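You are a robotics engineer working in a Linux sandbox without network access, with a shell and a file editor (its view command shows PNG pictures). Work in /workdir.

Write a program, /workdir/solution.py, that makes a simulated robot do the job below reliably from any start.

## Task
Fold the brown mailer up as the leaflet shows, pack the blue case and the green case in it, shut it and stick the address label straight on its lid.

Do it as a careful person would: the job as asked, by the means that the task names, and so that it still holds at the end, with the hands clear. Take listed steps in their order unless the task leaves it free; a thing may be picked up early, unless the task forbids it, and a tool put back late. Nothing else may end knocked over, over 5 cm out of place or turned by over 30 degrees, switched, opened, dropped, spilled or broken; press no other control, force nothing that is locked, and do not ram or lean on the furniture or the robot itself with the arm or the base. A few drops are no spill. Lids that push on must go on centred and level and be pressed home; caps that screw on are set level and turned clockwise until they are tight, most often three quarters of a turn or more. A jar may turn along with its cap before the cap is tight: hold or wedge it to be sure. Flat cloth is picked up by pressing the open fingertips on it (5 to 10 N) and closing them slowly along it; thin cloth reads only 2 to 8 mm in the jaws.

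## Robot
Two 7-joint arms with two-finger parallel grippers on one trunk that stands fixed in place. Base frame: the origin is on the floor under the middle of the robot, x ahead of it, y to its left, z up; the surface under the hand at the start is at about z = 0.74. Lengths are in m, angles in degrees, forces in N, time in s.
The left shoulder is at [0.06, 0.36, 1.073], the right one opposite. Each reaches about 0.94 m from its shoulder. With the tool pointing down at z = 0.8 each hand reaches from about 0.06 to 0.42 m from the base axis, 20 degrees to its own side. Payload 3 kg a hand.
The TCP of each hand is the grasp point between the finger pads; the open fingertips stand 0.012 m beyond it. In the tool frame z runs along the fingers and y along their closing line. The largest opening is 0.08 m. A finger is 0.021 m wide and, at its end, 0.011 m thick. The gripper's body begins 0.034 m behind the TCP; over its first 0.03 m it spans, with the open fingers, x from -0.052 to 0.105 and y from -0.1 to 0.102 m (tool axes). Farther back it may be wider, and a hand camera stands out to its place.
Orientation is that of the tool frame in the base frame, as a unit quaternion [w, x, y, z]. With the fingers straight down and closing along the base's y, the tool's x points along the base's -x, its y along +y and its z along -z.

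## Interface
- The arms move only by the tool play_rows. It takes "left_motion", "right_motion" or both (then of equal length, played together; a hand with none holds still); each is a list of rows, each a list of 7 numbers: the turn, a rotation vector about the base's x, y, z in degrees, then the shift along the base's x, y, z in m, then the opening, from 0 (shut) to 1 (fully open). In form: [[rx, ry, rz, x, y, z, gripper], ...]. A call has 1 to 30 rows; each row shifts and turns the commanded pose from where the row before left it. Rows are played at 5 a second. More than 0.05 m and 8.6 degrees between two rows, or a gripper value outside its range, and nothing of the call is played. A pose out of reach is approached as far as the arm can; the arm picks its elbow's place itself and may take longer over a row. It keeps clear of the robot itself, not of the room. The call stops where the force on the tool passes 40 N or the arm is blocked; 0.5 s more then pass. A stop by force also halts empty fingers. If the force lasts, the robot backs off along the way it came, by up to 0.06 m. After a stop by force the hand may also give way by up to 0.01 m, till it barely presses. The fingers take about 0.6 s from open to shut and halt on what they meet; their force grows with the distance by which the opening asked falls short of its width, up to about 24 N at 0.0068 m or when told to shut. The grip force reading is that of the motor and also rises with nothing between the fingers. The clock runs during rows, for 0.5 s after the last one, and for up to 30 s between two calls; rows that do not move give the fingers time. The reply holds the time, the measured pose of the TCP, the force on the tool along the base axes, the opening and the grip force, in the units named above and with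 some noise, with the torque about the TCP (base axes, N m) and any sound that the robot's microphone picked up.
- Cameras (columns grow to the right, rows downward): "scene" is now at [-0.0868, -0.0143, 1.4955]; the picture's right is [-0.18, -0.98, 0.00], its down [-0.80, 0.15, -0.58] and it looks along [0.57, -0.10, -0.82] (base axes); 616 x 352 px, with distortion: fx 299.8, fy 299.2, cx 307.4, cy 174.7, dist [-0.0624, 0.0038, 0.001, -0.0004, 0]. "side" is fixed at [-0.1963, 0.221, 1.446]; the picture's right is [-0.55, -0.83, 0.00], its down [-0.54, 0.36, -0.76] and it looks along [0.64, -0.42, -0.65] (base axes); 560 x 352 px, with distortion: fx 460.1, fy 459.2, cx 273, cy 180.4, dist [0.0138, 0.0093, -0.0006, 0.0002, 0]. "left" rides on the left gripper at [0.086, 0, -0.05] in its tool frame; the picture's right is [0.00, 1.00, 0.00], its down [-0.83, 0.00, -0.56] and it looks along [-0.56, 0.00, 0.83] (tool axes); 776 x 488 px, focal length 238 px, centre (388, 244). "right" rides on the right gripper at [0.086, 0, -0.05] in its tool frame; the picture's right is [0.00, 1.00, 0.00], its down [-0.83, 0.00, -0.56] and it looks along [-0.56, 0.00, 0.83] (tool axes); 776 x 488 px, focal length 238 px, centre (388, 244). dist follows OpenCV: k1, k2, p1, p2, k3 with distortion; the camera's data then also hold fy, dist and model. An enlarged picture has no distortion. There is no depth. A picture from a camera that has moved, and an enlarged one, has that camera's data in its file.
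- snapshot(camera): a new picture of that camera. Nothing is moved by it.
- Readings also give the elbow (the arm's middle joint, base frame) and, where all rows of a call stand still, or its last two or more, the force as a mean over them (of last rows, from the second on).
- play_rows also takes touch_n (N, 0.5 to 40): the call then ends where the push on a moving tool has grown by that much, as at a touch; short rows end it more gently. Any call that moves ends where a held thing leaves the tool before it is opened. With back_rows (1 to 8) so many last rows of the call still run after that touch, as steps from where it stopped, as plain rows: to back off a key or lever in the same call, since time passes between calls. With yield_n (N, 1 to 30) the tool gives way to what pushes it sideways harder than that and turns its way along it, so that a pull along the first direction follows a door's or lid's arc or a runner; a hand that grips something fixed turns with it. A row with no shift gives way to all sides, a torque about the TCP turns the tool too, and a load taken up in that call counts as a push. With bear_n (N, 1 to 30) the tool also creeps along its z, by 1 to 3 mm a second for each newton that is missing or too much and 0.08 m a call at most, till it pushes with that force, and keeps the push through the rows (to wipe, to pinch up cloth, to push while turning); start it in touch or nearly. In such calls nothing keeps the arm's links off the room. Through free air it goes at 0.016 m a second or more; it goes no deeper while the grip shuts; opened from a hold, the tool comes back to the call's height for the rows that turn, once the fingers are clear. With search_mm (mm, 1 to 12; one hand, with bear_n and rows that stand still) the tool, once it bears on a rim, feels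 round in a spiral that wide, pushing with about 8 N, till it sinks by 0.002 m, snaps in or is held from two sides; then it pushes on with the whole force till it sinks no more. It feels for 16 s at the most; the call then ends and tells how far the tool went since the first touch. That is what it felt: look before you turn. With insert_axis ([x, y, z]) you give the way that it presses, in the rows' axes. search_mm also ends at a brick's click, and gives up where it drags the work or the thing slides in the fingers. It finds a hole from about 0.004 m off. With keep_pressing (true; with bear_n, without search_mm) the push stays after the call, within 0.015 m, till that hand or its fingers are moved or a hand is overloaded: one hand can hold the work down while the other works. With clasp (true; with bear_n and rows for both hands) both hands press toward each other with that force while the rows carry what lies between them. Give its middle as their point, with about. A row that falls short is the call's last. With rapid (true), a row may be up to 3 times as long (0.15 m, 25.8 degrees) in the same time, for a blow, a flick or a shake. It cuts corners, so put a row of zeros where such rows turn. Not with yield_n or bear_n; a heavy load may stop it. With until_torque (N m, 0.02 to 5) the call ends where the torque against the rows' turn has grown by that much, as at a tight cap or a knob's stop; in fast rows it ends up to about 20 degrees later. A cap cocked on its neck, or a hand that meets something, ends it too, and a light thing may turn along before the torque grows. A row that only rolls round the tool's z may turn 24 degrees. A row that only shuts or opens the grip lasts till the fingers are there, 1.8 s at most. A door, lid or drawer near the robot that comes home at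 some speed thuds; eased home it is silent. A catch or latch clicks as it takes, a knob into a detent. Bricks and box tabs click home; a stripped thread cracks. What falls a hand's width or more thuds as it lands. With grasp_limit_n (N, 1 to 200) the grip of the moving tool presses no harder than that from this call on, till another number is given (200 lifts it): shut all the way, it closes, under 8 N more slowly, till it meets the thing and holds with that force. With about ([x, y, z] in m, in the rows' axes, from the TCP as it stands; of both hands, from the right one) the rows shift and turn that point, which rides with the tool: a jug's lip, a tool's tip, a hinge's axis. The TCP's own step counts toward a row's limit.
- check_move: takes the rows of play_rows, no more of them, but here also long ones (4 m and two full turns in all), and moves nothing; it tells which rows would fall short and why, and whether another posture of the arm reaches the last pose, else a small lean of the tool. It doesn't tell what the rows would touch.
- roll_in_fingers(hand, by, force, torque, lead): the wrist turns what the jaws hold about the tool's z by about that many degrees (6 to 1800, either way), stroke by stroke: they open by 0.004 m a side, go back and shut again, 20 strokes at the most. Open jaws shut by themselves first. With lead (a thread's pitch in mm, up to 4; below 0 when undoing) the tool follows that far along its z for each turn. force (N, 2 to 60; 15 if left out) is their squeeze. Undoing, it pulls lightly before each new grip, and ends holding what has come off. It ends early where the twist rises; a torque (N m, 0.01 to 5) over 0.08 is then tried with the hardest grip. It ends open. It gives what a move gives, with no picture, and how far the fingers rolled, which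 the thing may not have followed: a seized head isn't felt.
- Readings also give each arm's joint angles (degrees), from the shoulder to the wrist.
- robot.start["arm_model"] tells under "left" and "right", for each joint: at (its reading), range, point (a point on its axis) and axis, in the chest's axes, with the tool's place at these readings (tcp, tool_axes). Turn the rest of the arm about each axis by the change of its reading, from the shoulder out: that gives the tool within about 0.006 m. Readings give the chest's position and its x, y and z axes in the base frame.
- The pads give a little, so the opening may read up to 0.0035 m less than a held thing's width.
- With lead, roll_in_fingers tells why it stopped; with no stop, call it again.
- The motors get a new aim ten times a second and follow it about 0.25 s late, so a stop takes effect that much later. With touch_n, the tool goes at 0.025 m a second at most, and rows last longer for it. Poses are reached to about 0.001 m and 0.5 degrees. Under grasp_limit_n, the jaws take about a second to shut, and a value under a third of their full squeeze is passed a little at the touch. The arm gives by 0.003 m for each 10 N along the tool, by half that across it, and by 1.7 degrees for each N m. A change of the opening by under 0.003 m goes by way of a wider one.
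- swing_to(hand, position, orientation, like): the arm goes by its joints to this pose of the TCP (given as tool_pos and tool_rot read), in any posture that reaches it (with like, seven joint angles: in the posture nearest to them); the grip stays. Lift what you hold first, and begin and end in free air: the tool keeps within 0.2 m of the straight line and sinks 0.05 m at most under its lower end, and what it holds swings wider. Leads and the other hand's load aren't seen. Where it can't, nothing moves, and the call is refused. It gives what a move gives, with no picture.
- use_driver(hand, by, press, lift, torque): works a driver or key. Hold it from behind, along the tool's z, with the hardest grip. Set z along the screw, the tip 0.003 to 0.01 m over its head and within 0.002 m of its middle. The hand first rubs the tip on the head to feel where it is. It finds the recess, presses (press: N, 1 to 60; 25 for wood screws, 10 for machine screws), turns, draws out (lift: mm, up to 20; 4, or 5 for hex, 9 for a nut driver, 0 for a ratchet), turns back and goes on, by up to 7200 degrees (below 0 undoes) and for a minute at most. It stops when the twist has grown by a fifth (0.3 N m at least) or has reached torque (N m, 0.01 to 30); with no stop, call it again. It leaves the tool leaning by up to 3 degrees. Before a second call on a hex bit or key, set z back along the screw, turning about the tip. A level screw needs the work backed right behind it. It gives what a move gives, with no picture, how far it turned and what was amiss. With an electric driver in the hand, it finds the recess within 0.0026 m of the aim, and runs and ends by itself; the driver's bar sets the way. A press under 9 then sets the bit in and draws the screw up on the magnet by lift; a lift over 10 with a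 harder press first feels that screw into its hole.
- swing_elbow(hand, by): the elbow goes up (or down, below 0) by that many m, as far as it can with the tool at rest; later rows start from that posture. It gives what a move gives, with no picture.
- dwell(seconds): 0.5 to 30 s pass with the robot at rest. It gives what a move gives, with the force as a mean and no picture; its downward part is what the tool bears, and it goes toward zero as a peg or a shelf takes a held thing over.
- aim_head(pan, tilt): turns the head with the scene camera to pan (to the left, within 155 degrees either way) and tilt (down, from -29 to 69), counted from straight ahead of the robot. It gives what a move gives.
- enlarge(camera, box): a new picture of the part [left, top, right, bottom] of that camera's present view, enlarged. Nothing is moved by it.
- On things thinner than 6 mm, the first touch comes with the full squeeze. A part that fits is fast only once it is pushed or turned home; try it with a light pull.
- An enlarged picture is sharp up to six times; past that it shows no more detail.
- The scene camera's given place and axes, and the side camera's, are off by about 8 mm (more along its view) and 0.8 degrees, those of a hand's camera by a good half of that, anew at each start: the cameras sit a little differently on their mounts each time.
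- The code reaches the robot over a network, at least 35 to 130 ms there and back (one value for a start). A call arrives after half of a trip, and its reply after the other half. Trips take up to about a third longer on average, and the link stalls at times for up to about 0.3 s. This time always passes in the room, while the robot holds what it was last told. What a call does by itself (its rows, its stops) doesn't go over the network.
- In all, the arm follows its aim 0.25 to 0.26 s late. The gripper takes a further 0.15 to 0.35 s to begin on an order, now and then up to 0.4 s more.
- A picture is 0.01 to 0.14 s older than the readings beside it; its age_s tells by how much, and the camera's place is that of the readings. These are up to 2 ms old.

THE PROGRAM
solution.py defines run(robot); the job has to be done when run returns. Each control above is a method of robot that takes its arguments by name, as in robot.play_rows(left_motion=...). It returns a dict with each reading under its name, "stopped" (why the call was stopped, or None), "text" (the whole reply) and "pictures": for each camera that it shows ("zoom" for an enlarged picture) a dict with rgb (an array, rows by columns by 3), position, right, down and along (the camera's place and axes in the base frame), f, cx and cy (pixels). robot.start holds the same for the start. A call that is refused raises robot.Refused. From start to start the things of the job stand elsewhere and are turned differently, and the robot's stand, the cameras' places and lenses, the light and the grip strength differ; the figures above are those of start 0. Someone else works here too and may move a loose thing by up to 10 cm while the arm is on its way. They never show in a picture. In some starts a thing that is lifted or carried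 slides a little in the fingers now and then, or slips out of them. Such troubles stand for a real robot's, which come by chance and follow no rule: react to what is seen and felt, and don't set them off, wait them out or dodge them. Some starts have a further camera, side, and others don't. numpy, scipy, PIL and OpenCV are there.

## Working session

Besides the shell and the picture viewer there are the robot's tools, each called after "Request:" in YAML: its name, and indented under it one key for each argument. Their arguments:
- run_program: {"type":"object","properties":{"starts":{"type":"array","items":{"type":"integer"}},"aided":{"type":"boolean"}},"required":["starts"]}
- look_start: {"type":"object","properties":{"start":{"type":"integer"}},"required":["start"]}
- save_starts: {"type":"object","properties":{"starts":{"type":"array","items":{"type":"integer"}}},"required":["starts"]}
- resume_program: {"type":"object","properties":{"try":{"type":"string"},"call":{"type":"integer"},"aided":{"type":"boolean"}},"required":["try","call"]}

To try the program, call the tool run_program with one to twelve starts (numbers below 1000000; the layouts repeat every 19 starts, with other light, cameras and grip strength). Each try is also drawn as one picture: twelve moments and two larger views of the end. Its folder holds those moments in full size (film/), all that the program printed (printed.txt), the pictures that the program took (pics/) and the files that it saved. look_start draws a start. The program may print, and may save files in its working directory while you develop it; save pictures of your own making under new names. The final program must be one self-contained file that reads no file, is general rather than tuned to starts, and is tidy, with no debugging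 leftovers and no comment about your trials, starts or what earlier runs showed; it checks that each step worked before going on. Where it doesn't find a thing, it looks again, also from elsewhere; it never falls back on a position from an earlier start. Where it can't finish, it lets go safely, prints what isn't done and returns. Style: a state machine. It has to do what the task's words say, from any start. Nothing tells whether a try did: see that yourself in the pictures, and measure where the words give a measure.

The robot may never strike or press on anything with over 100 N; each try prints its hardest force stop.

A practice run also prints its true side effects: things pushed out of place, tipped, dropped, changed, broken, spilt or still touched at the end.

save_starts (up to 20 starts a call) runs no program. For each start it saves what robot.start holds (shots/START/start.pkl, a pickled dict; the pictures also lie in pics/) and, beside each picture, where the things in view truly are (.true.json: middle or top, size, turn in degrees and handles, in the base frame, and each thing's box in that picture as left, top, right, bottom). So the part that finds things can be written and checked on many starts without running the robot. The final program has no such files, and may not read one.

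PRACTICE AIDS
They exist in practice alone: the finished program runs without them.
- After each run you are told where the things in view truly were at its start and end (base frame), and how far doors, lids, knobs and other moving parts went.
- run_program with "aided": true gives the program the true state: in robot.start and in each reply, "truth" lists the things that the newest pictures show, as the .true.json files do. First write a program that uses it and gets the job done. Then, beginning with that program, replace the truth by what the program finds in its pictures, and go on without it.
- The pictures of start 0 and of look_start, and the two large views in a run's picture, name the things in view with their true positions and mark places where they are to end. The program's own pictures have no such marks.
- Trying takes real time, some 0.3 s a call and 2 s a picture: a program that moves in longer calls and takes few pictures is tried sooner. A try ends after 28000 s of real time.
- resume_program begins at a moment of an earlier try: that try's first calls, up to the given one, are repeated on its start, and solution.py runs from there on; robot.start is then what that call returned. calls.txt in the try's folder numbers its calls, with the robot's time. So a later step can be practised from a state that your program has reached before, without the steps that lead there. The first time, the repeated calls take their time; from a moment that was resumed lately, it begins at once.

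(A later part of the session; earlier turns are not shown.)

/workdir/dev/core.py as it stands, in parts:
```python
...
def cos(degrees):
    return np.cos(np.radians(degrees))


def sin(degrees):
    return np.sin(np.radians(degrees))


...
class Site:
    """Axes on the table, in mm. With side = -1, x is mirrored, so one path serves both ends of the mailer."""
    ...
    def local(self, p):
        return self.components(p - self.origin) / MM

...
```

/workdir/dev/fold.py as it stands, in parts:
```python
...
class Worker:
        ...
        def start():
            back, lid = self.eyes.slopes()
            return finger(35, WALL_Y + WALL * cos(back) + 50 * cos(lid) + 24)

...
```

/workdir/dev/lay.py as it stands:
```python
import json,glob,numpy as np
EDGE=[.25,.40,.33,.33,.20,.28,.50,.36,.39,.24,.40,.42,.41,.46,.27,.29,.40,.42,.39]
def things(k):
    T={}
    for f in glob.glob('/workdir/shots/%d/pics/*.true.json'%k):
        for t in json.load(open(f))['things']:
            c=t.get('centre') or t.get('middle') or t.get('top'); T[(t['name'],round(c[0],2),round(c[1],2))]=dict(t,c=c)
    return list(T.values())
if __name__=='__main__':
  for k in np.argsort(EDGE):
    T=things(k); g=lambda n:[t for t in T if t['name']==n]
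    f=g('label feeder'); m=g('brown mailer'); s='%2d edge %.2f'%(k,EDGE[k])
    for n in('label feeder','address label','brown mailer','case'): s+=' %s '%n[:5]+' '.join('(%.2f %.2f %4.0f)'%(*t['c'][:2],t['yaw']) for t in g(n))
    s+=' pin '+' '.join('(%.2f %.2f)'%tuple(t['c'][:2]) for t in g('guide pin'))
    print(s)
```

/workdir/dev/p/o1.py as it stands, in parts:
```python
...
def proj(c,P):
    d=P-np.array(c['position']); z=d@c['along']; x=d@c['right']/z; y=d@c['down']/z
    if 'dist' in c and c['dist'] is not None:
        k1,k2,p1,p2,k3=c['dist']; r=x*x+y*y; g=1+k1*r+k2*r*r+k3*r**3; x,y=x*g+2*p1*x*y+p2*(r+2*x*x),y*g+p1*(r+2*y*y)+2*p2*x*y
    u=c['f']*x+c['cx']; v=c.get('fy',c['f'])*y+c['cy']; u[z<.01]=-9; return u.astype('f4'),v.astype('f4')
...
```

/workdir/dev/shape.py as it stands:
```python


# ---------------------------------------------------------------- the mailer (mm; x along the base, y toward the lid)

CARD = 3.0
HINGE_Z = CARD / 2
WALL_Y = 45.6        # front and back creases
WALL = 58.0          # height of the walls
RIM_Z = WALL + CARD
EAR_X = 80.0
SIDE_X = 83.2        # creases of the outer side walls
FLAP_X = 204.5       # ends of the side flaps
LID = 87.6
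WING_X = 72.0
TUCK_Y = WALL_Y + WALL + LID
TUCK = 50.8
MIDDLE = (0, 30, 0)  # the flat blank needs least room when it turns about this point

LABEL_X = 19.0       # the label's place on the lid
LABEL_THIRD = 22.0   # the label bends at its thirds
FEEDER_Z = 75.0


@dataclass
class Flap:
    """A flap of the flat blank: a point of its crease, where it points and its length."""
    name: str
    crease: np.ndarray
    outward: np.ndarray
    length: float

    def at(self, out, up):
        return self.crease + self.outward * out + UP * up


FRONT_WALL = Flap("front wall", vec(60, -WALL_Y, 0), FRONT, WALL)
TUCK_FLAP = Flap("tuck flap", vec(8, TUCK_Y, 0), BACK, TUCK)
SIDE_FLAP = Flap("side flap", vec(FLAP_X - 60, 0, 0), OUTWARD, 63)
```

```bash
cd /workdir; cat dev/mock.py
```

```text
"""Offline mock: blank with plastic creases + two floating compliant hands, robot-like API."""
import numpy as np, mujoco, cv2, ast
from scipy.spatial.transform import Rotation as Rot
A=np.array
def arc(cx,cy,r,a0,a1,n=4): return [(cx+r*np.cos(a),cy+r*np.sin(a)) for a in np.radians(np.linspace(a0,a1,n))]
def rect(x0,x1,y0,y1): return [(x0,y0),(x1,y0),(x1,y1),(x0,y1)]
MU=[.85]
P={}  # name: parent, pivot, axis, polys, crease length
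P['base']=(None,None,None,[rect(-74.5,74.5,-45.6,45.6)]+[[(s*x,y) for x,y in q] for s in(1,-1) for q in(rect(74.5,83.2,11,45.6),rect(74.5,83.2,-45.6,-11),rect(79.5,83.2,-11,11))],0)
P['fw']=('base',(0,-45.6),(-1,0),[rect(-80,-11,-103.5,-45.6),rect(11,80,-103.5,-45.6),rect(-11,11,-93,-45.6)],160)
P['bw']=('base',(0,45.6),(1,0),[rect(-80,80,45.6,103.6)],160)
P['lid']=('bw',(0,103.6),(1,0),[rect(-72,72,103.6,191.2)],144)
P['tuck']=('lid',(0,191.2),(1,0),[[(-67.5,191.2),(67.5,191.2)]+arc(47.5,222,20,0,90)+arc(-47.5,222,20,90,180)],135)
for s,n in((1,'r'),(-1,'l')):
    m=lambda q:[(s*x,y) for x,y in q]
    ear=[(80,49),(121,49),(121,86),(97,101.5),(80,101.5)]
    P[n+'fe']=('fw',(s*80,-75),(0,-s),[m([(x,-y) for x,y in ear])],52)
    P[n+'be']=('bw',(s*80,75),(0,-s),[m(ear)],52)
    P[n+'ow']=('base',(s*83.2,0),(0,-s),[m(rect(83.2,141.3,-46.5,46.5))],91)
    P[n+'wt']=(n+'ow',(s*141.3,0),(0,-s),[m(rect(141.3,148,-42.5,42.5))],85)
    P[n+'iw']=(n+'wt',(s*148,0),(0,-s),[m([(148,-42.3),(204.5,-39.5),(204.5,39.5),(148,42.3)]),m(rect(204.5,207.5,-9,9))],85)
    P[n+'w']=('lid',(s*72,145),(0,-s),[m([(72,106),(88,111),(103,121),(114,132),(121,143),(121,167),(72,184)])],78)
FULL={'fw':'front wall','bw':'back wall','lid':'lid','tuck':'tuck flap'}
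for n,w in(('r','right'),('l','left')): FULL.update({n+'fe':w+' front ear',n+'be':w+' back ear',n+'ow':w+' outer wall',n+'wt':w+' wall top',n+'iw':w+' inner wall',n+'w':w+' lid wing'})
SETX=[0,14,21,31,40,58,88,113,132,141,147,180,400]; SETY=[0,0,4,10,15.5,27,44.5,59,72,78,83,104,320]
MX=[0,6,12,21,40,88,147,400]; MY=[0,.042,.065,.095,.135,.185,.23,.26]
def vs(v): return ' '.join('%.6f'%x for x in np.ravel(v))
def build(c,yaw,edge,cases):
    meshes=[]
    def mesh(v): meshes.append('<mesh name="m%d" vertex="%s"/>'%(len(meshes),vs(A(v)/1000))); return 'm%d'%(len(meshes)-1)
    def panel(n):
        par,piv,ax,polys,L=P[n]
        s='<body name="%s" %s>'%(n,'pos="%f %f 0.7415" euler="0 0 %f"'%(c[0],c[1],yaw) if par is None else '')
        s+='<joint type="free" damping="0.00002"/>' if par is None else '<joint name="%s" pos="%s" axis="%s" armature="0.00001" damping="%f" range="-170 178"/>'%(n,vs(A([*piv,0])/1000),vs([*ax,0]),L*1e-5)
        for i,q in enumerate(polys): s+='<geom name="%s.%d" type="mesh" mesh="%s" density="150" friction="0.45" rgba=".8 .6 .38 1"/>'%(n,i,mesh([(x,y,z) for x,y in q for z in(-1.5,1.5)]))
        if n=='base': s+='<site name="rslot" pos=".0765 0 0" size=".001"/><site name="lslot" pos="-.0765 0 0" size=".001"/>'
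        if n[1:]=='iw': s+='<site name="%s" pos="%f 0 0" size=".001"/>'%(n,.206 if n[0]=='r' else -.206)
        return s+''.join(panel(k) for k in P if P[k][0]==n)+'</body>'
    def hand(h,y):
        g=lambda n,v,col,mu=MU[0]:'<body gravcomp="1"><geom name="%s.%s" type="mesh" mesh="%s" mass=".001" priority="1" friction="%f .004" condim="4" rgba="%s 1" contype="%d" conaffinity="%d"/></body>'%(h,n,mesh(v),mu,col,2 if h=='left' else 4,5 if h=='left' else 3)
        box=lambda x,y,z:[(a,b,c_) for a in x for b in y for c_ in z]
        s='<body name="%s" pos="0.45 %f 1.02" quat="0 0 1 0" gravcomp="1"><joint type="free"/><inertial pos="0 0 0" mass="3" diaginertia=".03 .03 .03"/>'%(h,y)
        s+=g('body',[(a*t,b*w,z) for t,w,z in((14,98,-34),(20,102,-40),(23,102,-60),(27,100,-85),(27,80,-110)) for a in(1,-1) for b in(1,-1)],'.9 .9 .9',.6)
        s+=g('block',box((-52,-20),(-13,13),(-46,-83)),'.6 .6 .9',.6)
        Rc=Rot.from_euler('y',-34,degrees=True).as_matrix()
        s+=g('cam',A(box((-12.5,12.5),(-12.5,12.5),(-12.5,12.5)))@Rc.T+[95,0,-67],'.9 .3 .3',.6)
        s+=g('stick',[(x,b,z+d) for x,z in((30,-97),(85,-72)) for b in(-6,6) for d in(-5,5)],'.5 .3 .3',.6)
        s+=g('link7',[(x,y_,z) for x,y_ in arc(0,0,45,0,330,12) for z in(-110,-260)],'.8 .8 .8',.6)
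        for k in(1,-1):
            s+='<body name="%s%d" gravcomp="1"><joint name="%s%d" type="slide" axis="0 %d 0" range="0 .04" damping="60" armature=".5"/><inertial pos="0 0 0" mass=".05" diaginertia="1e-5 1e-5 1e-5"/>'%(h,k,h,k,k)
            s+=g('fin%d'%k,[(a*t,k*y_,z) for t,ys,z in((8.75,(1.2,11),12),(10.5,(1.5,25),-23),(10.5,(1.5,26),-36)) for a in(1,-1) for y_ in ys],'.35 .35 .35')
            s+=g('pad%d'%k,box((-8.5,8.5),(0,8*k),(-6,11.2)),'.15 .15 .15')+'</body>'
        return s+'</body>'
    body=panel('base')+hand('left',.25)+hand('right',-.3)
    for i,(x,y,z,a) in enumerate(cases): body+='<body name="case%d" pos="%f %f %f" euler="0 0 %f"><freejoint/><geom name="case%d." type="box" size=".049 .026 .008" mass=".05" friction=".45" rgba="%s 1"/></body>'%(i,x,y,z,a,i,('.2 .3 .9','.2 .8 .4')[i])
    ex=''.join('<exclude body1="%s1" body2="%s-1"/>'%(h,h) for h in('left','right'))+'<exclude body1="row" body2="riw"/><exclude body1="low" body2="liw"/>'*0
    eq=''.join('<joint joint1="%s1" joint2="%s-1" solref=".004 1" solimp=".999 .9999 .001"/>'%(h,h) for h in('left','right'))
    eq+=''.join('<connect site1="%siw" site2="%sslot" active="false" solref=".01 1"/>'%(n,n) for n in 'rl')
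    return mujoco.MjModel.from_xml_string('''<mujoco><option timestep="0.002" integrator="implicitfast" cone="elliptic" impratio="100"/>
<default><geom solref=".005 1" solimp=".98 .995 .001"/></default><asset>%s</asset><worldbody>
<geom name="table." type="box" size=".4 .9 .02" pos="%f 0 .72" priority="1" friction=".3" rgba=".55 .62 .66 1"/>%s</worldbody><contact>%s</contact><equality>%s</equality></mujoco>'''%(''.join(meshes),edge+.4,body,ex,eq))
class Mock:
    class Refused(Exception): pass
    def __init__(s,c=(.5,0),yaw=-90,edge=.35,cases=(),law='plateau',seed=0,sets=None,gain=1,dahl=1.,now=None):
        s.m=m=build(c,yaw,edge,cases); s.d=d=mujoco.MjData(m); s.rng=np.random.default_rng(seed); s.law=law; s.nc=len(cases)
        s.J=[n for n in P if n!='base']; s.jid=A([m.joint(n).id for n in s.J]); s.qa=m.jnt_qposadr[s.jid]; s.L=A([P[n][4] for n in s.J])/160*gain
        s.peak=np.zeros(len(s.J))+14.; s.rest=np.zeros(len(s.J)); s.latch={'r':False,'l':False}
        for n,v in (sets or {}).items():
            i=s.J.index(n); s.rest[i]=v; s.peak[i]=max(14,np.interp(abs(v),SETY[1:],SETX[1:])); d.qpos[s.qa[i]]=np.radians(v)
        for n,v in (now or {}).items(): d.qpos[s.qa[s.J.index(n)]]=np.radians(v)
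        s.dahl=np.sign(s.rest)*dahl; s.th=np.degrees(d.qpos[s.qa])
        s.H={}
        for h in('left','right'):
            b=m.body(h); da=m.jnt_dofadr[b.jntadr[0]]; m.dof_damping[da:da+3]=170; m.dof_damping[da+3:da+6]=2
            f=[m.joint(h+k).id for k in('1','-1')]; d.qpos[m.jnt_qposadr[f]]=.04
            s.H[h]=dict(b=b.id,da=da,qa=m.jnt_qposadr[b.jntadr[0]],fq=m.jnt_qposadr[f],fd=m.jnt_dofadr[f],g=1.,lim=24.,keep=False,F=np.zeros(3),T=np.zeros(3),gf=0,off=np.zeros(3))
        for h,H in s.H.items(): H['p'],H['R']=s.pose(h); H['ap'],H['aR']=s.pose(h)
        s.frames=[]; s.film=0; s.touch={}; s.sounds=[]; s.hi=np.zeros(len(s.J)); s.view=dict(); s.maxF=0
        s.step(.3); s.start=s.reply(None); s.start['arm_model']=ast.literal_eval(open('/workdir/runs/002_start4/printed.txt').read().split('\n')[1]); s.start['pictures']={}
    def pose(s,h): b=s.H[h]['b']; return s.d.xpos[b].copy(),s.d.xmat[b].reshape(3,3).copy()
    def creases(s):
        th=np.degrees(s.d.qpos[s.qa]); s.hi=np.maximum(s.hi,th)
        s.peak=np.maximum(s.peak,abs(th)); e=s.peak-np.interp(s.peak,SETX,SETY)
        s.rest=np.clip(s.rest,th-e,th+e)
        band=.5+.1*abs(s.rest); s.dahl=np.clip(s.dahl-(th-s.th)/2.5,-1,1); s.th=th
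        k=np.interp(s.peak,MX,MY)/(e+2*band)
        s.m.jnt_stiffness[s.jid]=k*s.L*57.3; s.m.qpos_spring[s.qa]=np.radians(s.rest+band*(s.dahl-np.sign(s.rest)))
        for i,n in enumerate('rl'):
            if not s.latch[n] and th[s.J.index(n+'iw')]>50 and np.linalg.norm(s.d.site_xpos[s.m.site(n+'iw').id]-s.d.site_xpos[s.m.site(n+'slot').id])<.003: s.latch[n]=True; s.sounds.append('a click'); s.d.eq_active[2+i]=1
    def step(s,T,fn=None):
        m,d=s.m,s.d; n=max(1,int(round(T/.008))); e=np.zeros(3); q=np.zeros(4); q2=np.zeros(4)
        for i in range(n):
            if fn: fn((i+1)/n)
            for h,H in s.H.items():
                p,R=s.pose(h); H['ap']+=(H['p']-H['ap'])*.06; mujoco.mju_mat2Quat(q,(H['R']@H['aR'].T).ravel()); mujoco.mju_quat2Vel(e,q,1)
                mujoco.mju_axisAngle2Quat(q2,e/(np.linalg.norm(e)+1e-12),np.linalg.norm(e)*.06); M=np.zeros(9); mujoco.mju_quat2Mat(M,q2); H['aR']=M.reshape(3,3)@H['aR']
                mujoco.mju_mat2Quat(q,(H['aR']@R.T).ravel()); mujoco.mju_quat2Vel(e,q,1)
                F=2600*(H['ap']+H['off']-p); Tq=34*e; d.xfrc_applied[H['b']]=[*F,*Tq]; v=d.qvel[H['da']:H['da']+6]
                H['F']=H['F']*.8+.2*(170*v[:3]-F); H['T']=H['T']*.8+.2*(2*R@v[3:]-Tq)
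                w=d.qpos[H['fq']].sum(); H['gf']=np.clip((H['g']*.08-w)*3500,-H['lim'],24); d.qfrc_applied[H['fd']]=H['gf']; m.dof_damping[H['fd']]=300
            s.creases()
            mujoco.mj_step(m,d,4)
            if i%5==0:
                f=np.zeros(6)
                for j in range(d.ncon):
                    a,b=sorted([m.geom(int(g)).name for g in d.contact[j].geom],key=lambda x:not x.startswith(('left','right')))
                    if a.startswith(('left','right')):
                        mujoco.mj_contactForce(m,d,j,f); k=a[0].upper()+a.split('.')[1][:3]+'-'+(b if b.startswith(('left','right')) else b.split('.')[0]); s.touch[k]=max(s.touch.get(k,0),f[0])
            if s.film and d.time>=s.nextf: s.nextf+=s.film; s.shot()
    def ang(s): return dict(zip(s.J,np.degrees(s.d.qpos[s.qa])))
    def truth(s):
        b=s.m.body('base').id; R=s.d.xmat[b].reshape(3,3)
        T=[dict(name='brown mailer',centre=s.d.xpos[b].tolist(),yaw=np.degrees(np.arctan2(R[1,0],R[0,0])),tilt=np.degrees(np.arccos(min(1,R[2,2]))),exact=True)]
        for i in range(s.nc):
            b=s.m.body('case%d'%i).id; R=s.d.xmat[b].reshape(3,3); T.append(dict(name='case',centre=s.d.xpos[b].tolist(),yaw=np.degrees(np.arctan2(R[1,0],R[0,0]))))
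        return T+[dict(name='brown mailer '+FULL[n],now=a) for n,a in s.ang().items()]
    def reply(s,stopped):
        r=dict(clock=round(s.d.time,1),stopped=stopped,text='\n'.join('sound: '+x for x in s.sounds),truth=s.truth(),pictures={}); s.sounds=[]
        r['chest position']=[0,0,1.0723]; r['chest axes']=np.eye(3).tolist()
        for h,H in s.H.items():
            p,R=s.pose(h); q=Rot.from_matrix(R).as_quat()
            r.update({h+'_tool_pos':p-H['off'],h+'_tool_rot':[q[3],*q[:3]],h+'_force':H['F'].copy(),h+'_ft_torque':H['T'].copy(),h+'_gripper_width':s.d.qpos[H['fq']].sum(),h+'_gripper_force':abs(H['gf']),h+'_joint angles':H.get('q',[-30,0,0,120,0,50,0])})
        return r
    def reset(s,h): H=s.H[h]; H['p'],H['R']=s.pose(h); H['p']=H['p']-H['off']; H['keep']=False
    def play_rows(s,left_motion=None,right_motion=None,touch_n=None,bear_n=None,keep_pressing=False,grasp_limit_n=None,rapid=False,insert_axis=None):
        rows={h:A(v,float) for h,v in(('left',left_motion),('right',right_motion)) if v is not None}; N=len(next(iter(rows.values()))); assert N<=30; stop=None
        for h,v in rows.items():
            assert (np.linalg.norm(v[:,:3],axis=1)<=8.6).all() and (np.linalg.norm(v[:,3:6],axis=1)<=.05).all() and (v[:,6]>=0).all() and (v[:,6]<=1).all()
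            if s.H[h]['keep']: s.reset(h)
            if grasp_limit_n: s.H[h]['lim']=min(24,grasp_limit_n)
        F0={h:s.H[h]['F'].copy() for h in rows}
        for i in range(N):
            T=max(.2,max(np.linalg.norm(v[i,3:6]) for v in rows.values())/.025) if touch_n else .2
            for h,v in rows.items():
                if not v[i,:6].any() and abs(v[i,6]-s.H[h]['g'])>.04: T=max(T,.9)
            n=int(round(T/.04))
            for k in range(n):
                for h,v in rows.items():
                    H=s.H[h]; H['p']=H['p']+v[i,3:6]/n; H['R']=Rot.from_rotvec(v[i,:3]/n,degrees=True).as_matrix()@H['R']; H['g']=v[i,6]
                    if bear_n: z=H['R'][:,2] if insert_axis is None else A(insert_axis); H['p']=H['p']+z*(.016 if -H['F']@z<.4 and not v[i,:6].any() else np.clip((bear_n+H['F']@z)*.001,-.02,.02))*.04
                    if touch_n and np.linalg.norm(H['F']-F0[h])>touch_n: stop='touch'
                for H in s.H.values():
                    s.maxF=max(s.maxF,np.linalg.norm(H['F']))
                    if np.linalg.norm(H['F'])>40: stop='force'
                if stop: break
                s.step(.04)
            if stop: break
        if stop:
            for h in s.H:
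                if stop=='force' or not s.H[h]['keep']: s.reset(h)
        s.step(.5); r=s.reply(stop)
        if bear_n:
            for h in rows:
                if keep_pressing: s.H[h]['keep']=True
        return r
    def dwell(s,seconds): s.step(seconds); return s.reply(None)
    def swing_to(s,hand,position,orientation,like=None):
        H=s.H[hand]; H['q']=like; s.d.qpos[H['qa']:H['qa']+7]=[*position,*orientation]; mujoco.mj_forward(s.m,s.d); H['p'],H['R']=s.pose(hand); H['ap'],H['aR']=s.pose(hand); H['keep']=False; s.step(.1); return s.reply(None)
    def snapshot(s,camera): return dict(truth=s.truth(),pictures={},text='',stopped=None)
    enlarge=lambda s,camera,box:s.snapshot(camera)
    def log(s,t=''):
        a=s.ang(); T=s.truth()[0]
        print('%-10s t=%.0f'%(t,s.d.time),' '.join('%s=%.0f%s'%(n,a[n],'(%.0f)'%h if h>a[n]+6 else '') for n,h in zip(s.J,s.hi) if abs(a[n])>1.5 or h>8),'| at %.1f %.1f z%.1f yaw%.1f tilt%.0f'%(*(A(T['centre'])*1000-[500,0,741.5]),T['yaw']+90,T['tilt']),'latch' *sum(s.latch.values()),'|',' '.join('%s:%.0f'%kv for kv in s.touch.items() if kv[1]>.15))
        s.touch={}; s.hi=np.degrees(s.d.qpos[s.qa])
    def roll(s,dt,**view): s.film=dt; s.nextf=s.d.time; s.view=view
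    def shot(s,**kw):
        v=dict(az=-25,el=25,at=(.52,0,.81),size=.42,W=300,Hh=230); v.update(s.view); v.update(kw); W,Hh=v['W'],v['Hh']
        az,el=np.radians([v['az'],v['el']]); f=A([np.cos(el)*np.cos(az),-np.cos(el)*np.sin(az),-np.sin(el)]); r=np.cross(f,[0,0,1]); r/=np.linalg.norm(r); dn=np.cross(f,r); D=1.5
        u,w=np.meshgrid((np.arange(W)-W/2)/W*v['size']/D,(np.arange(Hh)-Hh/2)/W*v['size']/D); V=(f+u[...,None]*r+w[...,None]*dn).reshape(-1,3); V/=np.linalg.norm(V,axis=1)[:,None]
        g=np.zeros(len(V),np.int32); dist=np.zeros(len(V)); nr=np.zeros(len(V)*3)
        mujoco.mj_multiRay(s.m,s.d,A(v['at'])-D*f,V.ravel(),None,1,-1,g,dist,nr,len(V),5)
        sh=.45+.55*abs(nr.reshape(-1,3)@A([-.5,.3,.81])); im=(s.m.geom_rgba[g,2::-1]*sh[:,None]*255*(g>=0)[:,None]).reshape(Hh,W,3); bid=s.m.geom_bodyid[g].reshape(Hh,W)
        im[1:][bid[1:]!=bid[:-1]]*=.4; im[:,1:][bid[:,1:]!=bid[:,:-1]]*=.4; im=im.astype('u1').copy(); cv2.putText(im,'%.1f'%s.d.time,(2,12),0,.45,(0,255,255),1); s.frames.append(im)
    def save(s,cols=5,path='/tmp/m.png'):
        F=s.frames+[s.frames[0]*0]*(-len(s.frames)%cols); cv2.imwrite(path,np.vstack([np.hstack(F[i:i+cols]) for i in range(0,len(F),cols)]))
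if __name__=='__main__':
    import time
    t=time.time(); r=Mock(sets=dict(fw=80,bw=80,rfe=90,rbe=90,riw=20)); r.step(1); print(time.time()-t); r.log(); t=time.time(); r.shot(size=.8); r.shot(az=60); print(time.time()-t); r.save(2)
```

View /workdir/start0/pics/000_scene.png

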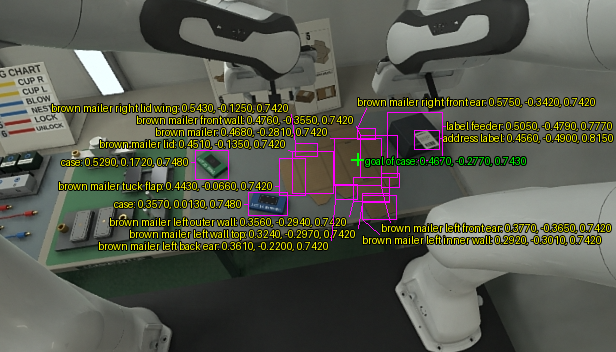

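```bash
cd /workdir; ls runs | tail -20; ls runs/055*; grep -ril "order box" runs | head; python dev/lay.py; cat dev/p/o1.py dev/p/o3.py; ls /tmp/ops.pkl
```

```text
043_start8
044_start8
045_start8
046_start8
047_start3
048_start8
049_start8
050_start8
051_start8
052_start8
053_start8
054_start8
055_start8
056_start12
056_start5
056_start8
057_start12
057_start3
057_start5
057_start8
calls.txt
film
film.png
pics
printed.txt
solution.py
 4 edge 0.20 label (0.56 -0.34  -90) addre (0.51 -0.34  -90) brown (0.34 -0.05 -113) case (0.50 0.10   81) (0.42 0.22  -35) pin 
 9 edge 0.24 label (0.59 -0.46 -118) addre (0.55 -0.44 -118) brown (0.45 -0.29   23) case (0.35 0.04 -102) (0.54 0.04  -21) pin 
 0 edge 0.25 label (0.51 -0.48  -77) addre (0.46 -0.49  -77) brown (0.47 -0.28    6) case (0.36 0.01 -111) (0.53 0.17 -144) pin 
14 edge 0.27 label (0.60 -0.46  -80) addre (0.55 -0.47  -80) brown (0.48 -0.23  -41) case (0.38 0.09  -46) (0.49 0.08 -124) pin 
 5 edge 0.28 label (0.46 -0.46  -68) addre (0.42 -0.48  -68) brown (0.40 -0.18  -92) case (0.60 0.19 -107) (0.58 0.04   56) pin 
15 edge 0.29 label (0.65 -0.52  -79) addre (0.60 -0.53  -79) brown (0.49 -0.32   85) case (0.45 0.13   87) (0.40 -0.04  136) pin 
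 3 edge 0.33 label (0.54 -0.41  -54) addre (0.50 -0.44  -54) brown (0.59 -0.09   84) case (0.48 0.20   64) (0.62 0.23 -119) pin (0.44 0.36)
 2 edge 0.33 label (0.62 -0.43 -104) addre (0.57 -0.42 -104) brown (0.56 -0.10 -161) case (0.50 0.27   46) (0.46 0.14  155) pin (0.49 0.36) (0.44 0.36)
 7 edge 0.36 label (0.48 -0.46  -69) addre (0.43 -0.48  -69) brown (0.72 -0.09  100) case (0.45 0.06  -42) (0.57 0.12   94) pin (0.49 0.32) (0.44 0.32)
 8 edge 0.39 label  addre (0.65 -0.47  -63) brown (0.53 -0.12 -104) case (0.73 0.20   80) (0.67 0.06 -111) pin (0.54 0.32) (0.49 0.32)
18 edge 0.39 label (0.67 -0.41  -58) addre (0.63 -0.44  -58) brown (0.51 -0.10  -84) case (0.50 0.15    5) (0.66 0.14   80) pin (0.54 0.36) (0.49 0.36)
10 edge 0.40 label  addre (0.64 -0.36 -119) brown (0.54 -0.10 -105) case (0.68 0.10   70) (0.77 0.23  -29) pin (0.54 0.36) (0.49 0.36)
16 edge 0.40 label (0.54 -0.38  -59) addre (0.50 -0.40  -59) brown (0.61 -0.15  -59) case (0.62 0.16 -140) (0.51 0.28   19) pin (0.54 0.36)
 1 edge 0.40 label (0.72 -0.41 -103) addre (0.68 -0.40 -103) brown (0.57 -0.16   41) case (0.46 0.17   89) (0.72 0.19   48) pin (0.49 0.36) (0.54 0.36)
12 edge 0.41 label (0.67 -0.41  -60) addre (0.62 -0.43  -60) brown (0.63 -0.16  -30) case (0.70 0.24  -43) (0.52 0.07 -137) pin (0.54 0.36) (0.49 0.36)
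11 edge 0.42 label (0.61 -0.43  -69) addre (0.56 -0.44  -69) brown (0.57 -0.16  -42) case (0.52 0.21  -62) (0.68 0.15  144) pin (0.49 0.36) (0.54 0.36)
17 edge 0.42 label (0.56 -0.41  -84) addre (0.52 -0.42  -84) brown (0.59 -0.06   46) case (0.54 0.21   46) (0.71 0.16 -170) pin (0.54 0.36) (0.49 0.36)
13 edge 0.46 label (0.71 -0.47  -90) addre (0.66 -0.47  -90) brown (0.67 -0.09  155) case (0.52 0.18  105) (0.77 0.16  -65) pin (0.59 0.32) (0.54 0.32)
 6 edge 0.50 label  addre (0.80 -0.39 -119) brown (0.63 -0.06 -117) case (0.73 0.28  156) (0.78 0.13  -16) pin (0.59 0.36) (0.64 0.36)
import cv2,numpy as np,pickle,json,glob
def proj(c,P):
    d=P-np.array(c['position']); z=d@c['along']; x=d@c['right']/z; y=d@c['down']/z
    if 'dist' in c and c['dist'] is not None:
        k1,k2,p1,p2,k3=c['dist']; r=x*x+y*y; g=1+k1*r+k2*r*r+k3*r**3; x,y=x*g+2*p1*x*y+p2*(r+2*x*x),y*g+p1*(r+2*y*y)+2*p2*x*y
    u=c['f']*x+c['cx']; v=c.get('fy',c['f'])*y+c['cy']; u[z<.01]=-9; return u.astype('f4'),v.astype('f4')
X,Y=np.meshgrid(np.arange(1.05,.1,-.004),np.arange(.45,-.7,-.004),indexing='ij'); P=np.dstack([X,Y,X*0+.74])
rows=[]
import sys
for s in eval(sys.argv[1]):
    st=pickle.load(open(f'/workdir/shots/{s}/start.pkl','rb')); ims=[]
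    for k in('scene','right','left'):
        c=st['pictures'][k]; im=cv2.remap(c['rgb'],*proj(c,P),cv2.INTER_LINEAR); f=cv2.GaussianBlur(im,(0,0),.7).astype('f4')+4
        ch=np.log(f[...,0]/f[...,2]); ch=cv2.applyColorMap(np.clip(128+ch*400,0,255).astype('u1'),cv2.COLORMAP_JET)
        im=np.clip(im[...,::-1]*(220/np.percentile(im,97)),0,255).astype('u1'); cv2.putText(im,str(s),(3,14),0,.5,(0,255,255),1); ims+=[im,ch]
    rows.append(np.hstack(ims))
cv2.imwrite('/tmp/m.png',np.vstack(rows)); print(st['pictures']['scene'].keys())
import cv2,numpy as np,pickle,json,glob,sys
exec(open('o1.py').read().split('X,Y=')[0])
xs=np.arange(.08,1.1,.004); ys=np.arange(-.75,.52,.004)
X,Y=np.meshgrid(xs,ys,indexing='ij'); P=np.dstack([X,Y,X*0+.74]); out={}
for s in range(19):
    st=pickle.load(open(f'/workdir/shots/{s}/start.pkl','rb')); c=st['pictures']['scene']
    f=cv2.GaussianBlur(cv2.remap(c['rgb'],*proj(c,P),cv2.INTER_LINEAR).astype('f4'),(0,0),.8)+4; w=np.log(f[...,0]/f[...,2])
    d,l=102,200
    def step(k): return np.exp(-((cv2.filter2D(w,-1,k)-.22)/.14)**2)
    k=np.array([[1,0,0,0,-1]],'f4'); E=[step(k.T),step(-k.T),step(k),step(-k)]
    a=[cv2.boxFilter(e,-1,k,anchor=(0,0),normalize=False) for e,k in zip(E,((l,1),(l,1),(1,d),(1,d)))]
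    n,m=w.shape[0]-d,w.shape[1]-l
    S=(a[0][:n,:m]+a[1][d:,:m])/l+(a[2][:n,:m]+a[3][:n,l:])/d; i,j=np.unravel_index(S.argmax(),S.shape)
    out[s]=(xs[i],ys[j]); S2=S.copy(); S2[:,max(0,j-8):j+8]=0; print(s,'%.3f %.3f q %.2f second %.2f'%(xs[i],ys[j],S[i,j],S2.max()))
pickle.dump(out,open('mats.pkl','wb'))
/tmp/ops.pkl
```

```bash
cd /workdir/dev; cat > p/f1.py <<'EOF'
import pickle,sys,numpy as np
for f in('core.py','kin.py','shape.py'): exec(open('/workdir/dev/'+f).read())
OPS=pickle.load(open('/tmp/ops.pkl','rb'))
def box(x,y,z): return [(a,b,c) for a in x for b in y for c in z]
def pts(w):
    P=[(a*t,b*y,z) for t,y,z in((14,98,-34),(20,102,-40),(23,102,-60),(27,100,-85),(27,80,-110)) for a in(1,-1) for b in(1,-1,0,.5,-.5)]
    P+=box((-52,),(-13,13),(-46,-83))+box((80,110),(-13,13),(-50,-84))
    P+=[(45*cos(a),45*sin(a),z) for a in range(0,360,30) for z in(-110,-140,-170,-200,-260)]
    P+=[(a*9,b*(w/2+t),z) for a in(1,-1) for b in(1,-1) for t,z in((11,12),(25,-23))]
    return np.array(P,float)/1000
import cv2
S=.8; im=np.full((int(800*S),int(1100*S),3),255,'u1')
def px(p): return (int((p[0]+550)*S),int((420-p[1])*S))
for n,(o,yaw),rec in OPS:
    site=Site(o,yaw); Q=[]
    for h,w,(p,R,wd),t in rec:
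        if w in('take_case','carry') or (n=='pack' and w in('fly_over','swing','take_case')): continue
        Q.append(np.array([site.local(q) for q in p+pts(wd)@R.T]))
    if not Q: continue
    Q=np.vstack(Q); s='%-12s %s'%(n,rec[-1][0][0])
    for z,col in((105,(255,160,160)),(80,(0,0,255)),(22,(0,120,0))):
        q=Q[Q[:,2]<z]
        if len(q): s+=' | z<%d x %4.0f..%4.0f y %4.0f..%4.0f'%(z,q[:,0].min(),q[:,0].max(),q[:,1].min(),q[:,1].max())
        for r in q: cv2.circle(im,px(r),1,col,-1)
    s+=' | ymax(z<300) %.0f'%Q[Q[:,2]<300][:,1].max()
    print(s)
for x in range(-500,501,100): cv2.line(im,px((x,-400)),px((x,420)),(200,200,200))
for y in range(-300,401,100): cv2.line(im,px((-550,y)),px((550,y)),(200,200,200))
cv2.rectangle(im,px((-83,45)),px((83,-45)),(0,0,0))
cv2.imwrite('/tmp/m.png',im)
EOF
python p/f1.py
```

```text
hold base    l | z<105 x -233.. -54 y  -52.. 152 | z<80 x -216.. -54 y  -52.. 152 | z<22 x -196.. -62 y    1..  99 | ymax(z<300) 152
raise front  r | z<105 x    5.. 168 y -192..  55 | z<80 x    5.. 168 y -192..  28 | z<22 x   47..  68 y -126.. -31 | ymax(z<300) 78
hold flap    l | z<105 x -301.. -53 y -102.. 153 | z<80 x -284.. -61 y -102.. 152 | z<22 x -264.. -76 y  -43..  98 | ymax(z<300) 153
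raise tuck   r | z<105 x  -47.. 116 y   70.. 329 | z<80 x  -47.. 116 y  109.. 329 | z<22 x   -4..  15 y  167.. 263 | ymax(z<300) 329
draw         r | z<105 x  -37.. 130 y  -95.. 322 | z<80 x  -37.. 124 y   82.. 322 | z<22 x   -5..  14 y  159.. 261 | ymax(z<300) 322
crease b     r | z<105 x  -72.. 134 y  -20.. 284 | z<80 x  -71.. 134 y   10.. 271 | z<22 x   16..  48 y   32..  32 | ymax(z<300) 290
crease f     r | z<105 x  -73.. 134 y -244..  17 | z<80 x  -73.. 134 y -239.. -12 | z<22 x   13..  47 y -130.. -35 | ymax(z<300) 280
ear f        r | z<105 x   62.. 382 y -212..  65 | z<80 x   62.. 327 y -212..  65 | z<22 x  139.. 188 y -123.. -25 | ymax(z<300) 65
ear b        r | z<105 x   62.. 382 y  -65.. 212 | z<80 x   62.. 327 y  -65.. 212 | z<22 x  139.. 188 y   25.. 123 | ymax(z<300) 212
hold flap    r | z<105 x  122.. 301 y -102.. 102 | z<80 x  122.. 284 y -102.. 102 | z<22 x  130.. 264 y  -43..  43 | ymax(z<300) 140
ear f        l | z<105 x -382.. -62 y -213..  64 | z<80 x -327.. -62 y -213..  64 | z<22 x -188..-139 y -123.. -25 | ymax(z<300) 104
ear b        l | z<105 x -382.. -62 y  -65.. 212 | z<80 x -327.. -62 y  -65.. 212 | z<22 x -188..-139 y   25.. 123 | ymax(z<300) 212
raise        l | z<105 x -301.. -65 y -110..  52 | z<80 x -301.. -86 y -110..  52 | z<22 x -226..-149 y   -9..   9 | ymax(z<300) 140
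roll         l | z<105 x -331..  37 y -116..  46 | z<80 x -330..  37 y -116..  46 | z<22 x -230.. -62 y  -15..   3 | ymax(z<300) 46
square b     l | z<105 x  -97.. 114 y   58.. 282 | z<80 x  -90.. 105 y   58.. 269 | ymax(z<300) 287
square f     l | z<105 x  -99.. 108 y -219.. -48 | z<80 x  -26..  35 y -116.. -55 | ymax(z<300) 275
hold wall    l | z<105 x -285.. -63 y -130..  84 | z<80 x -228.. -63 y -123..  84 | ymax(z<300) 84
raise        r | z<105 x   66.. 302 y -106..  58 | z<80 x   85.. 302 y -106..  56 | z<22 x  149.. 226 y   -6..  14 | ymax(z<300) 111
roll         r | z<105 x  -37.. 332 y -114..  51 | z<80 x  -37.. 331 y -114..  51 | z<22 x   62.. 230 y  -13..   8 | ymax(z<300) 51
hold wall    r | z<105 x   63.. 285 y -131..  83 | z<80 x   63.. 228 y -124..  83 | ymax(z<300) 84
pack         l | z<105 x -166.. -19 y -158..  48 | z<80 x -153.. -19 y -107..  40 | ymax(z<300) 296
pack         l | z<105 x -149.. -19 y -109..  50 | z<80 x  -51.. -19 y -101..  42 | ymax(z<300) 213
wing         l | z<105 x -217.. -45 y   -9.. 171 | z<80 x -179..-117 y   29.. 148 | ymax(z<300) 240
hold front   l | z<105 x -281.. -62 y -143..  70 | z<80 x -224.. -62 y -137..  70 | ymax(z<300) 149
wing         r | z<105 x   49.. 221 y  -15.. 160 | z<80 x  119.. 180 y   19.. 134 | ymax(z<300) 224
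hold corner  l | z<105 x -343.. -61 y -143..  70 | z<80 x -256.. -66 y -136..  68 | ymax(z<300) 70
crease tuck  r | z<105 x    9..  63 y  -32..  16 | z<80 x   13..  59 y  -10..  16 | ymax(z<300) 162
tip          r | ymax(z<300) 232
let go       l | z<105 x -295.. -66 y -139..  67 | z<80 x -214.. -71 y -139..  64 | ymax(z<300) 67
tuck in      r | z<105 x   12..  66 y -154..  85 | z<80 x   12..  66 y -144..  12 | ymax(z<300) 117
```

View /tmp/m.png

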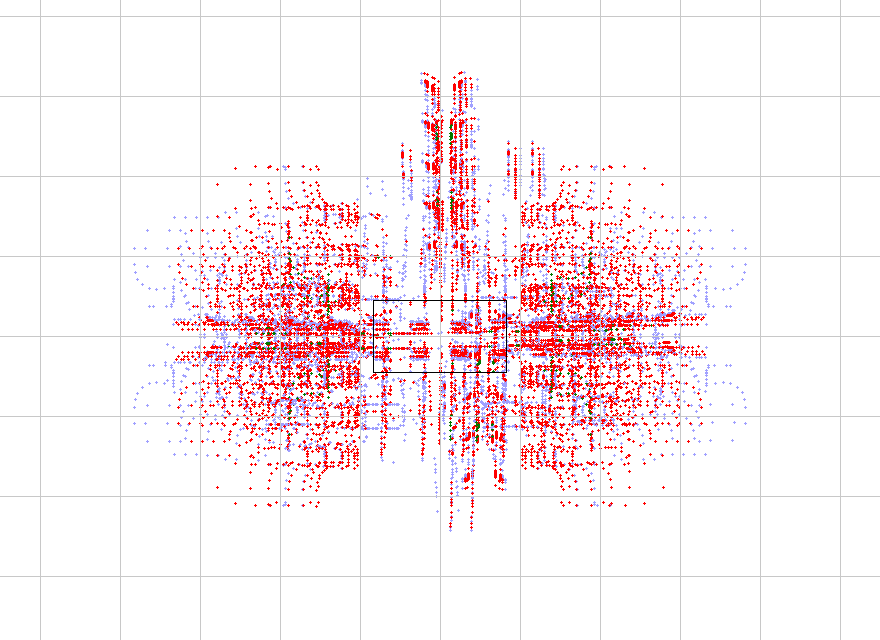

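```bash
cd /workdir/dev/p; cat > f2.py <<'EOF'
import cv2,numpy as np,pickle,sys
exec(open('o1.py').read().split('X,Y=')[0])
M=pickle.load(open('mats.pkl','rb'))
st_=.0025
X,Y=np.meshgrid(np.arange(1.0,.1,-st_),np.arange(.5,-.65,-st_),indexing='ij'); P=np.dstack([X,Y,X*0+.74]); ims=[]
for s in eval(sys.argv[1]):
    st=pickle.load(open(f'/workdir/shots/{s}/start.pkl','rb')); c=st['pictures']['scene']
    im=cv2.remap(c['rgb'],*proj(c,P),cv2.INTER_LINEAR); im=np.clip(255*(im[...,::-1]/np.percentile(im,98))**.8,0,255).astype('u1').copy()
    px=lambda x,y:(int((.5-y)/st_),int((1-x)/st_))
    for x in np.arange(.2,1,.1): cv2.putText(im,'%.1f'%x,px(x,.5),0,.35,(0,255,255),1); cv2.line(im,px(x,.5),px(x,.45),(0,255,255))
    for y in np.arange(-.6,.5,.1): cv2.line(im,px(.1,y),px(.13,y),(0,255,255) if abs(y)>.01 else (0,0,255))
    f,r=M[s]; cv2.rectangle(im,px(f,r),px(f+.408,r+.8),(0,0,255)); cv2.putText(im,str(s),(430,14),0,.5,(0,255,255),1); ims.append(im)
cv2.imwrite('/tmp/m.png',np.vstack([np.hstack(ims[i:i+3]) for i in range(0,len(ims),3)]))
EOF
python f2.py "[4,9,0,14,5,15,3,16,6]"
```

```text
(no output)
```

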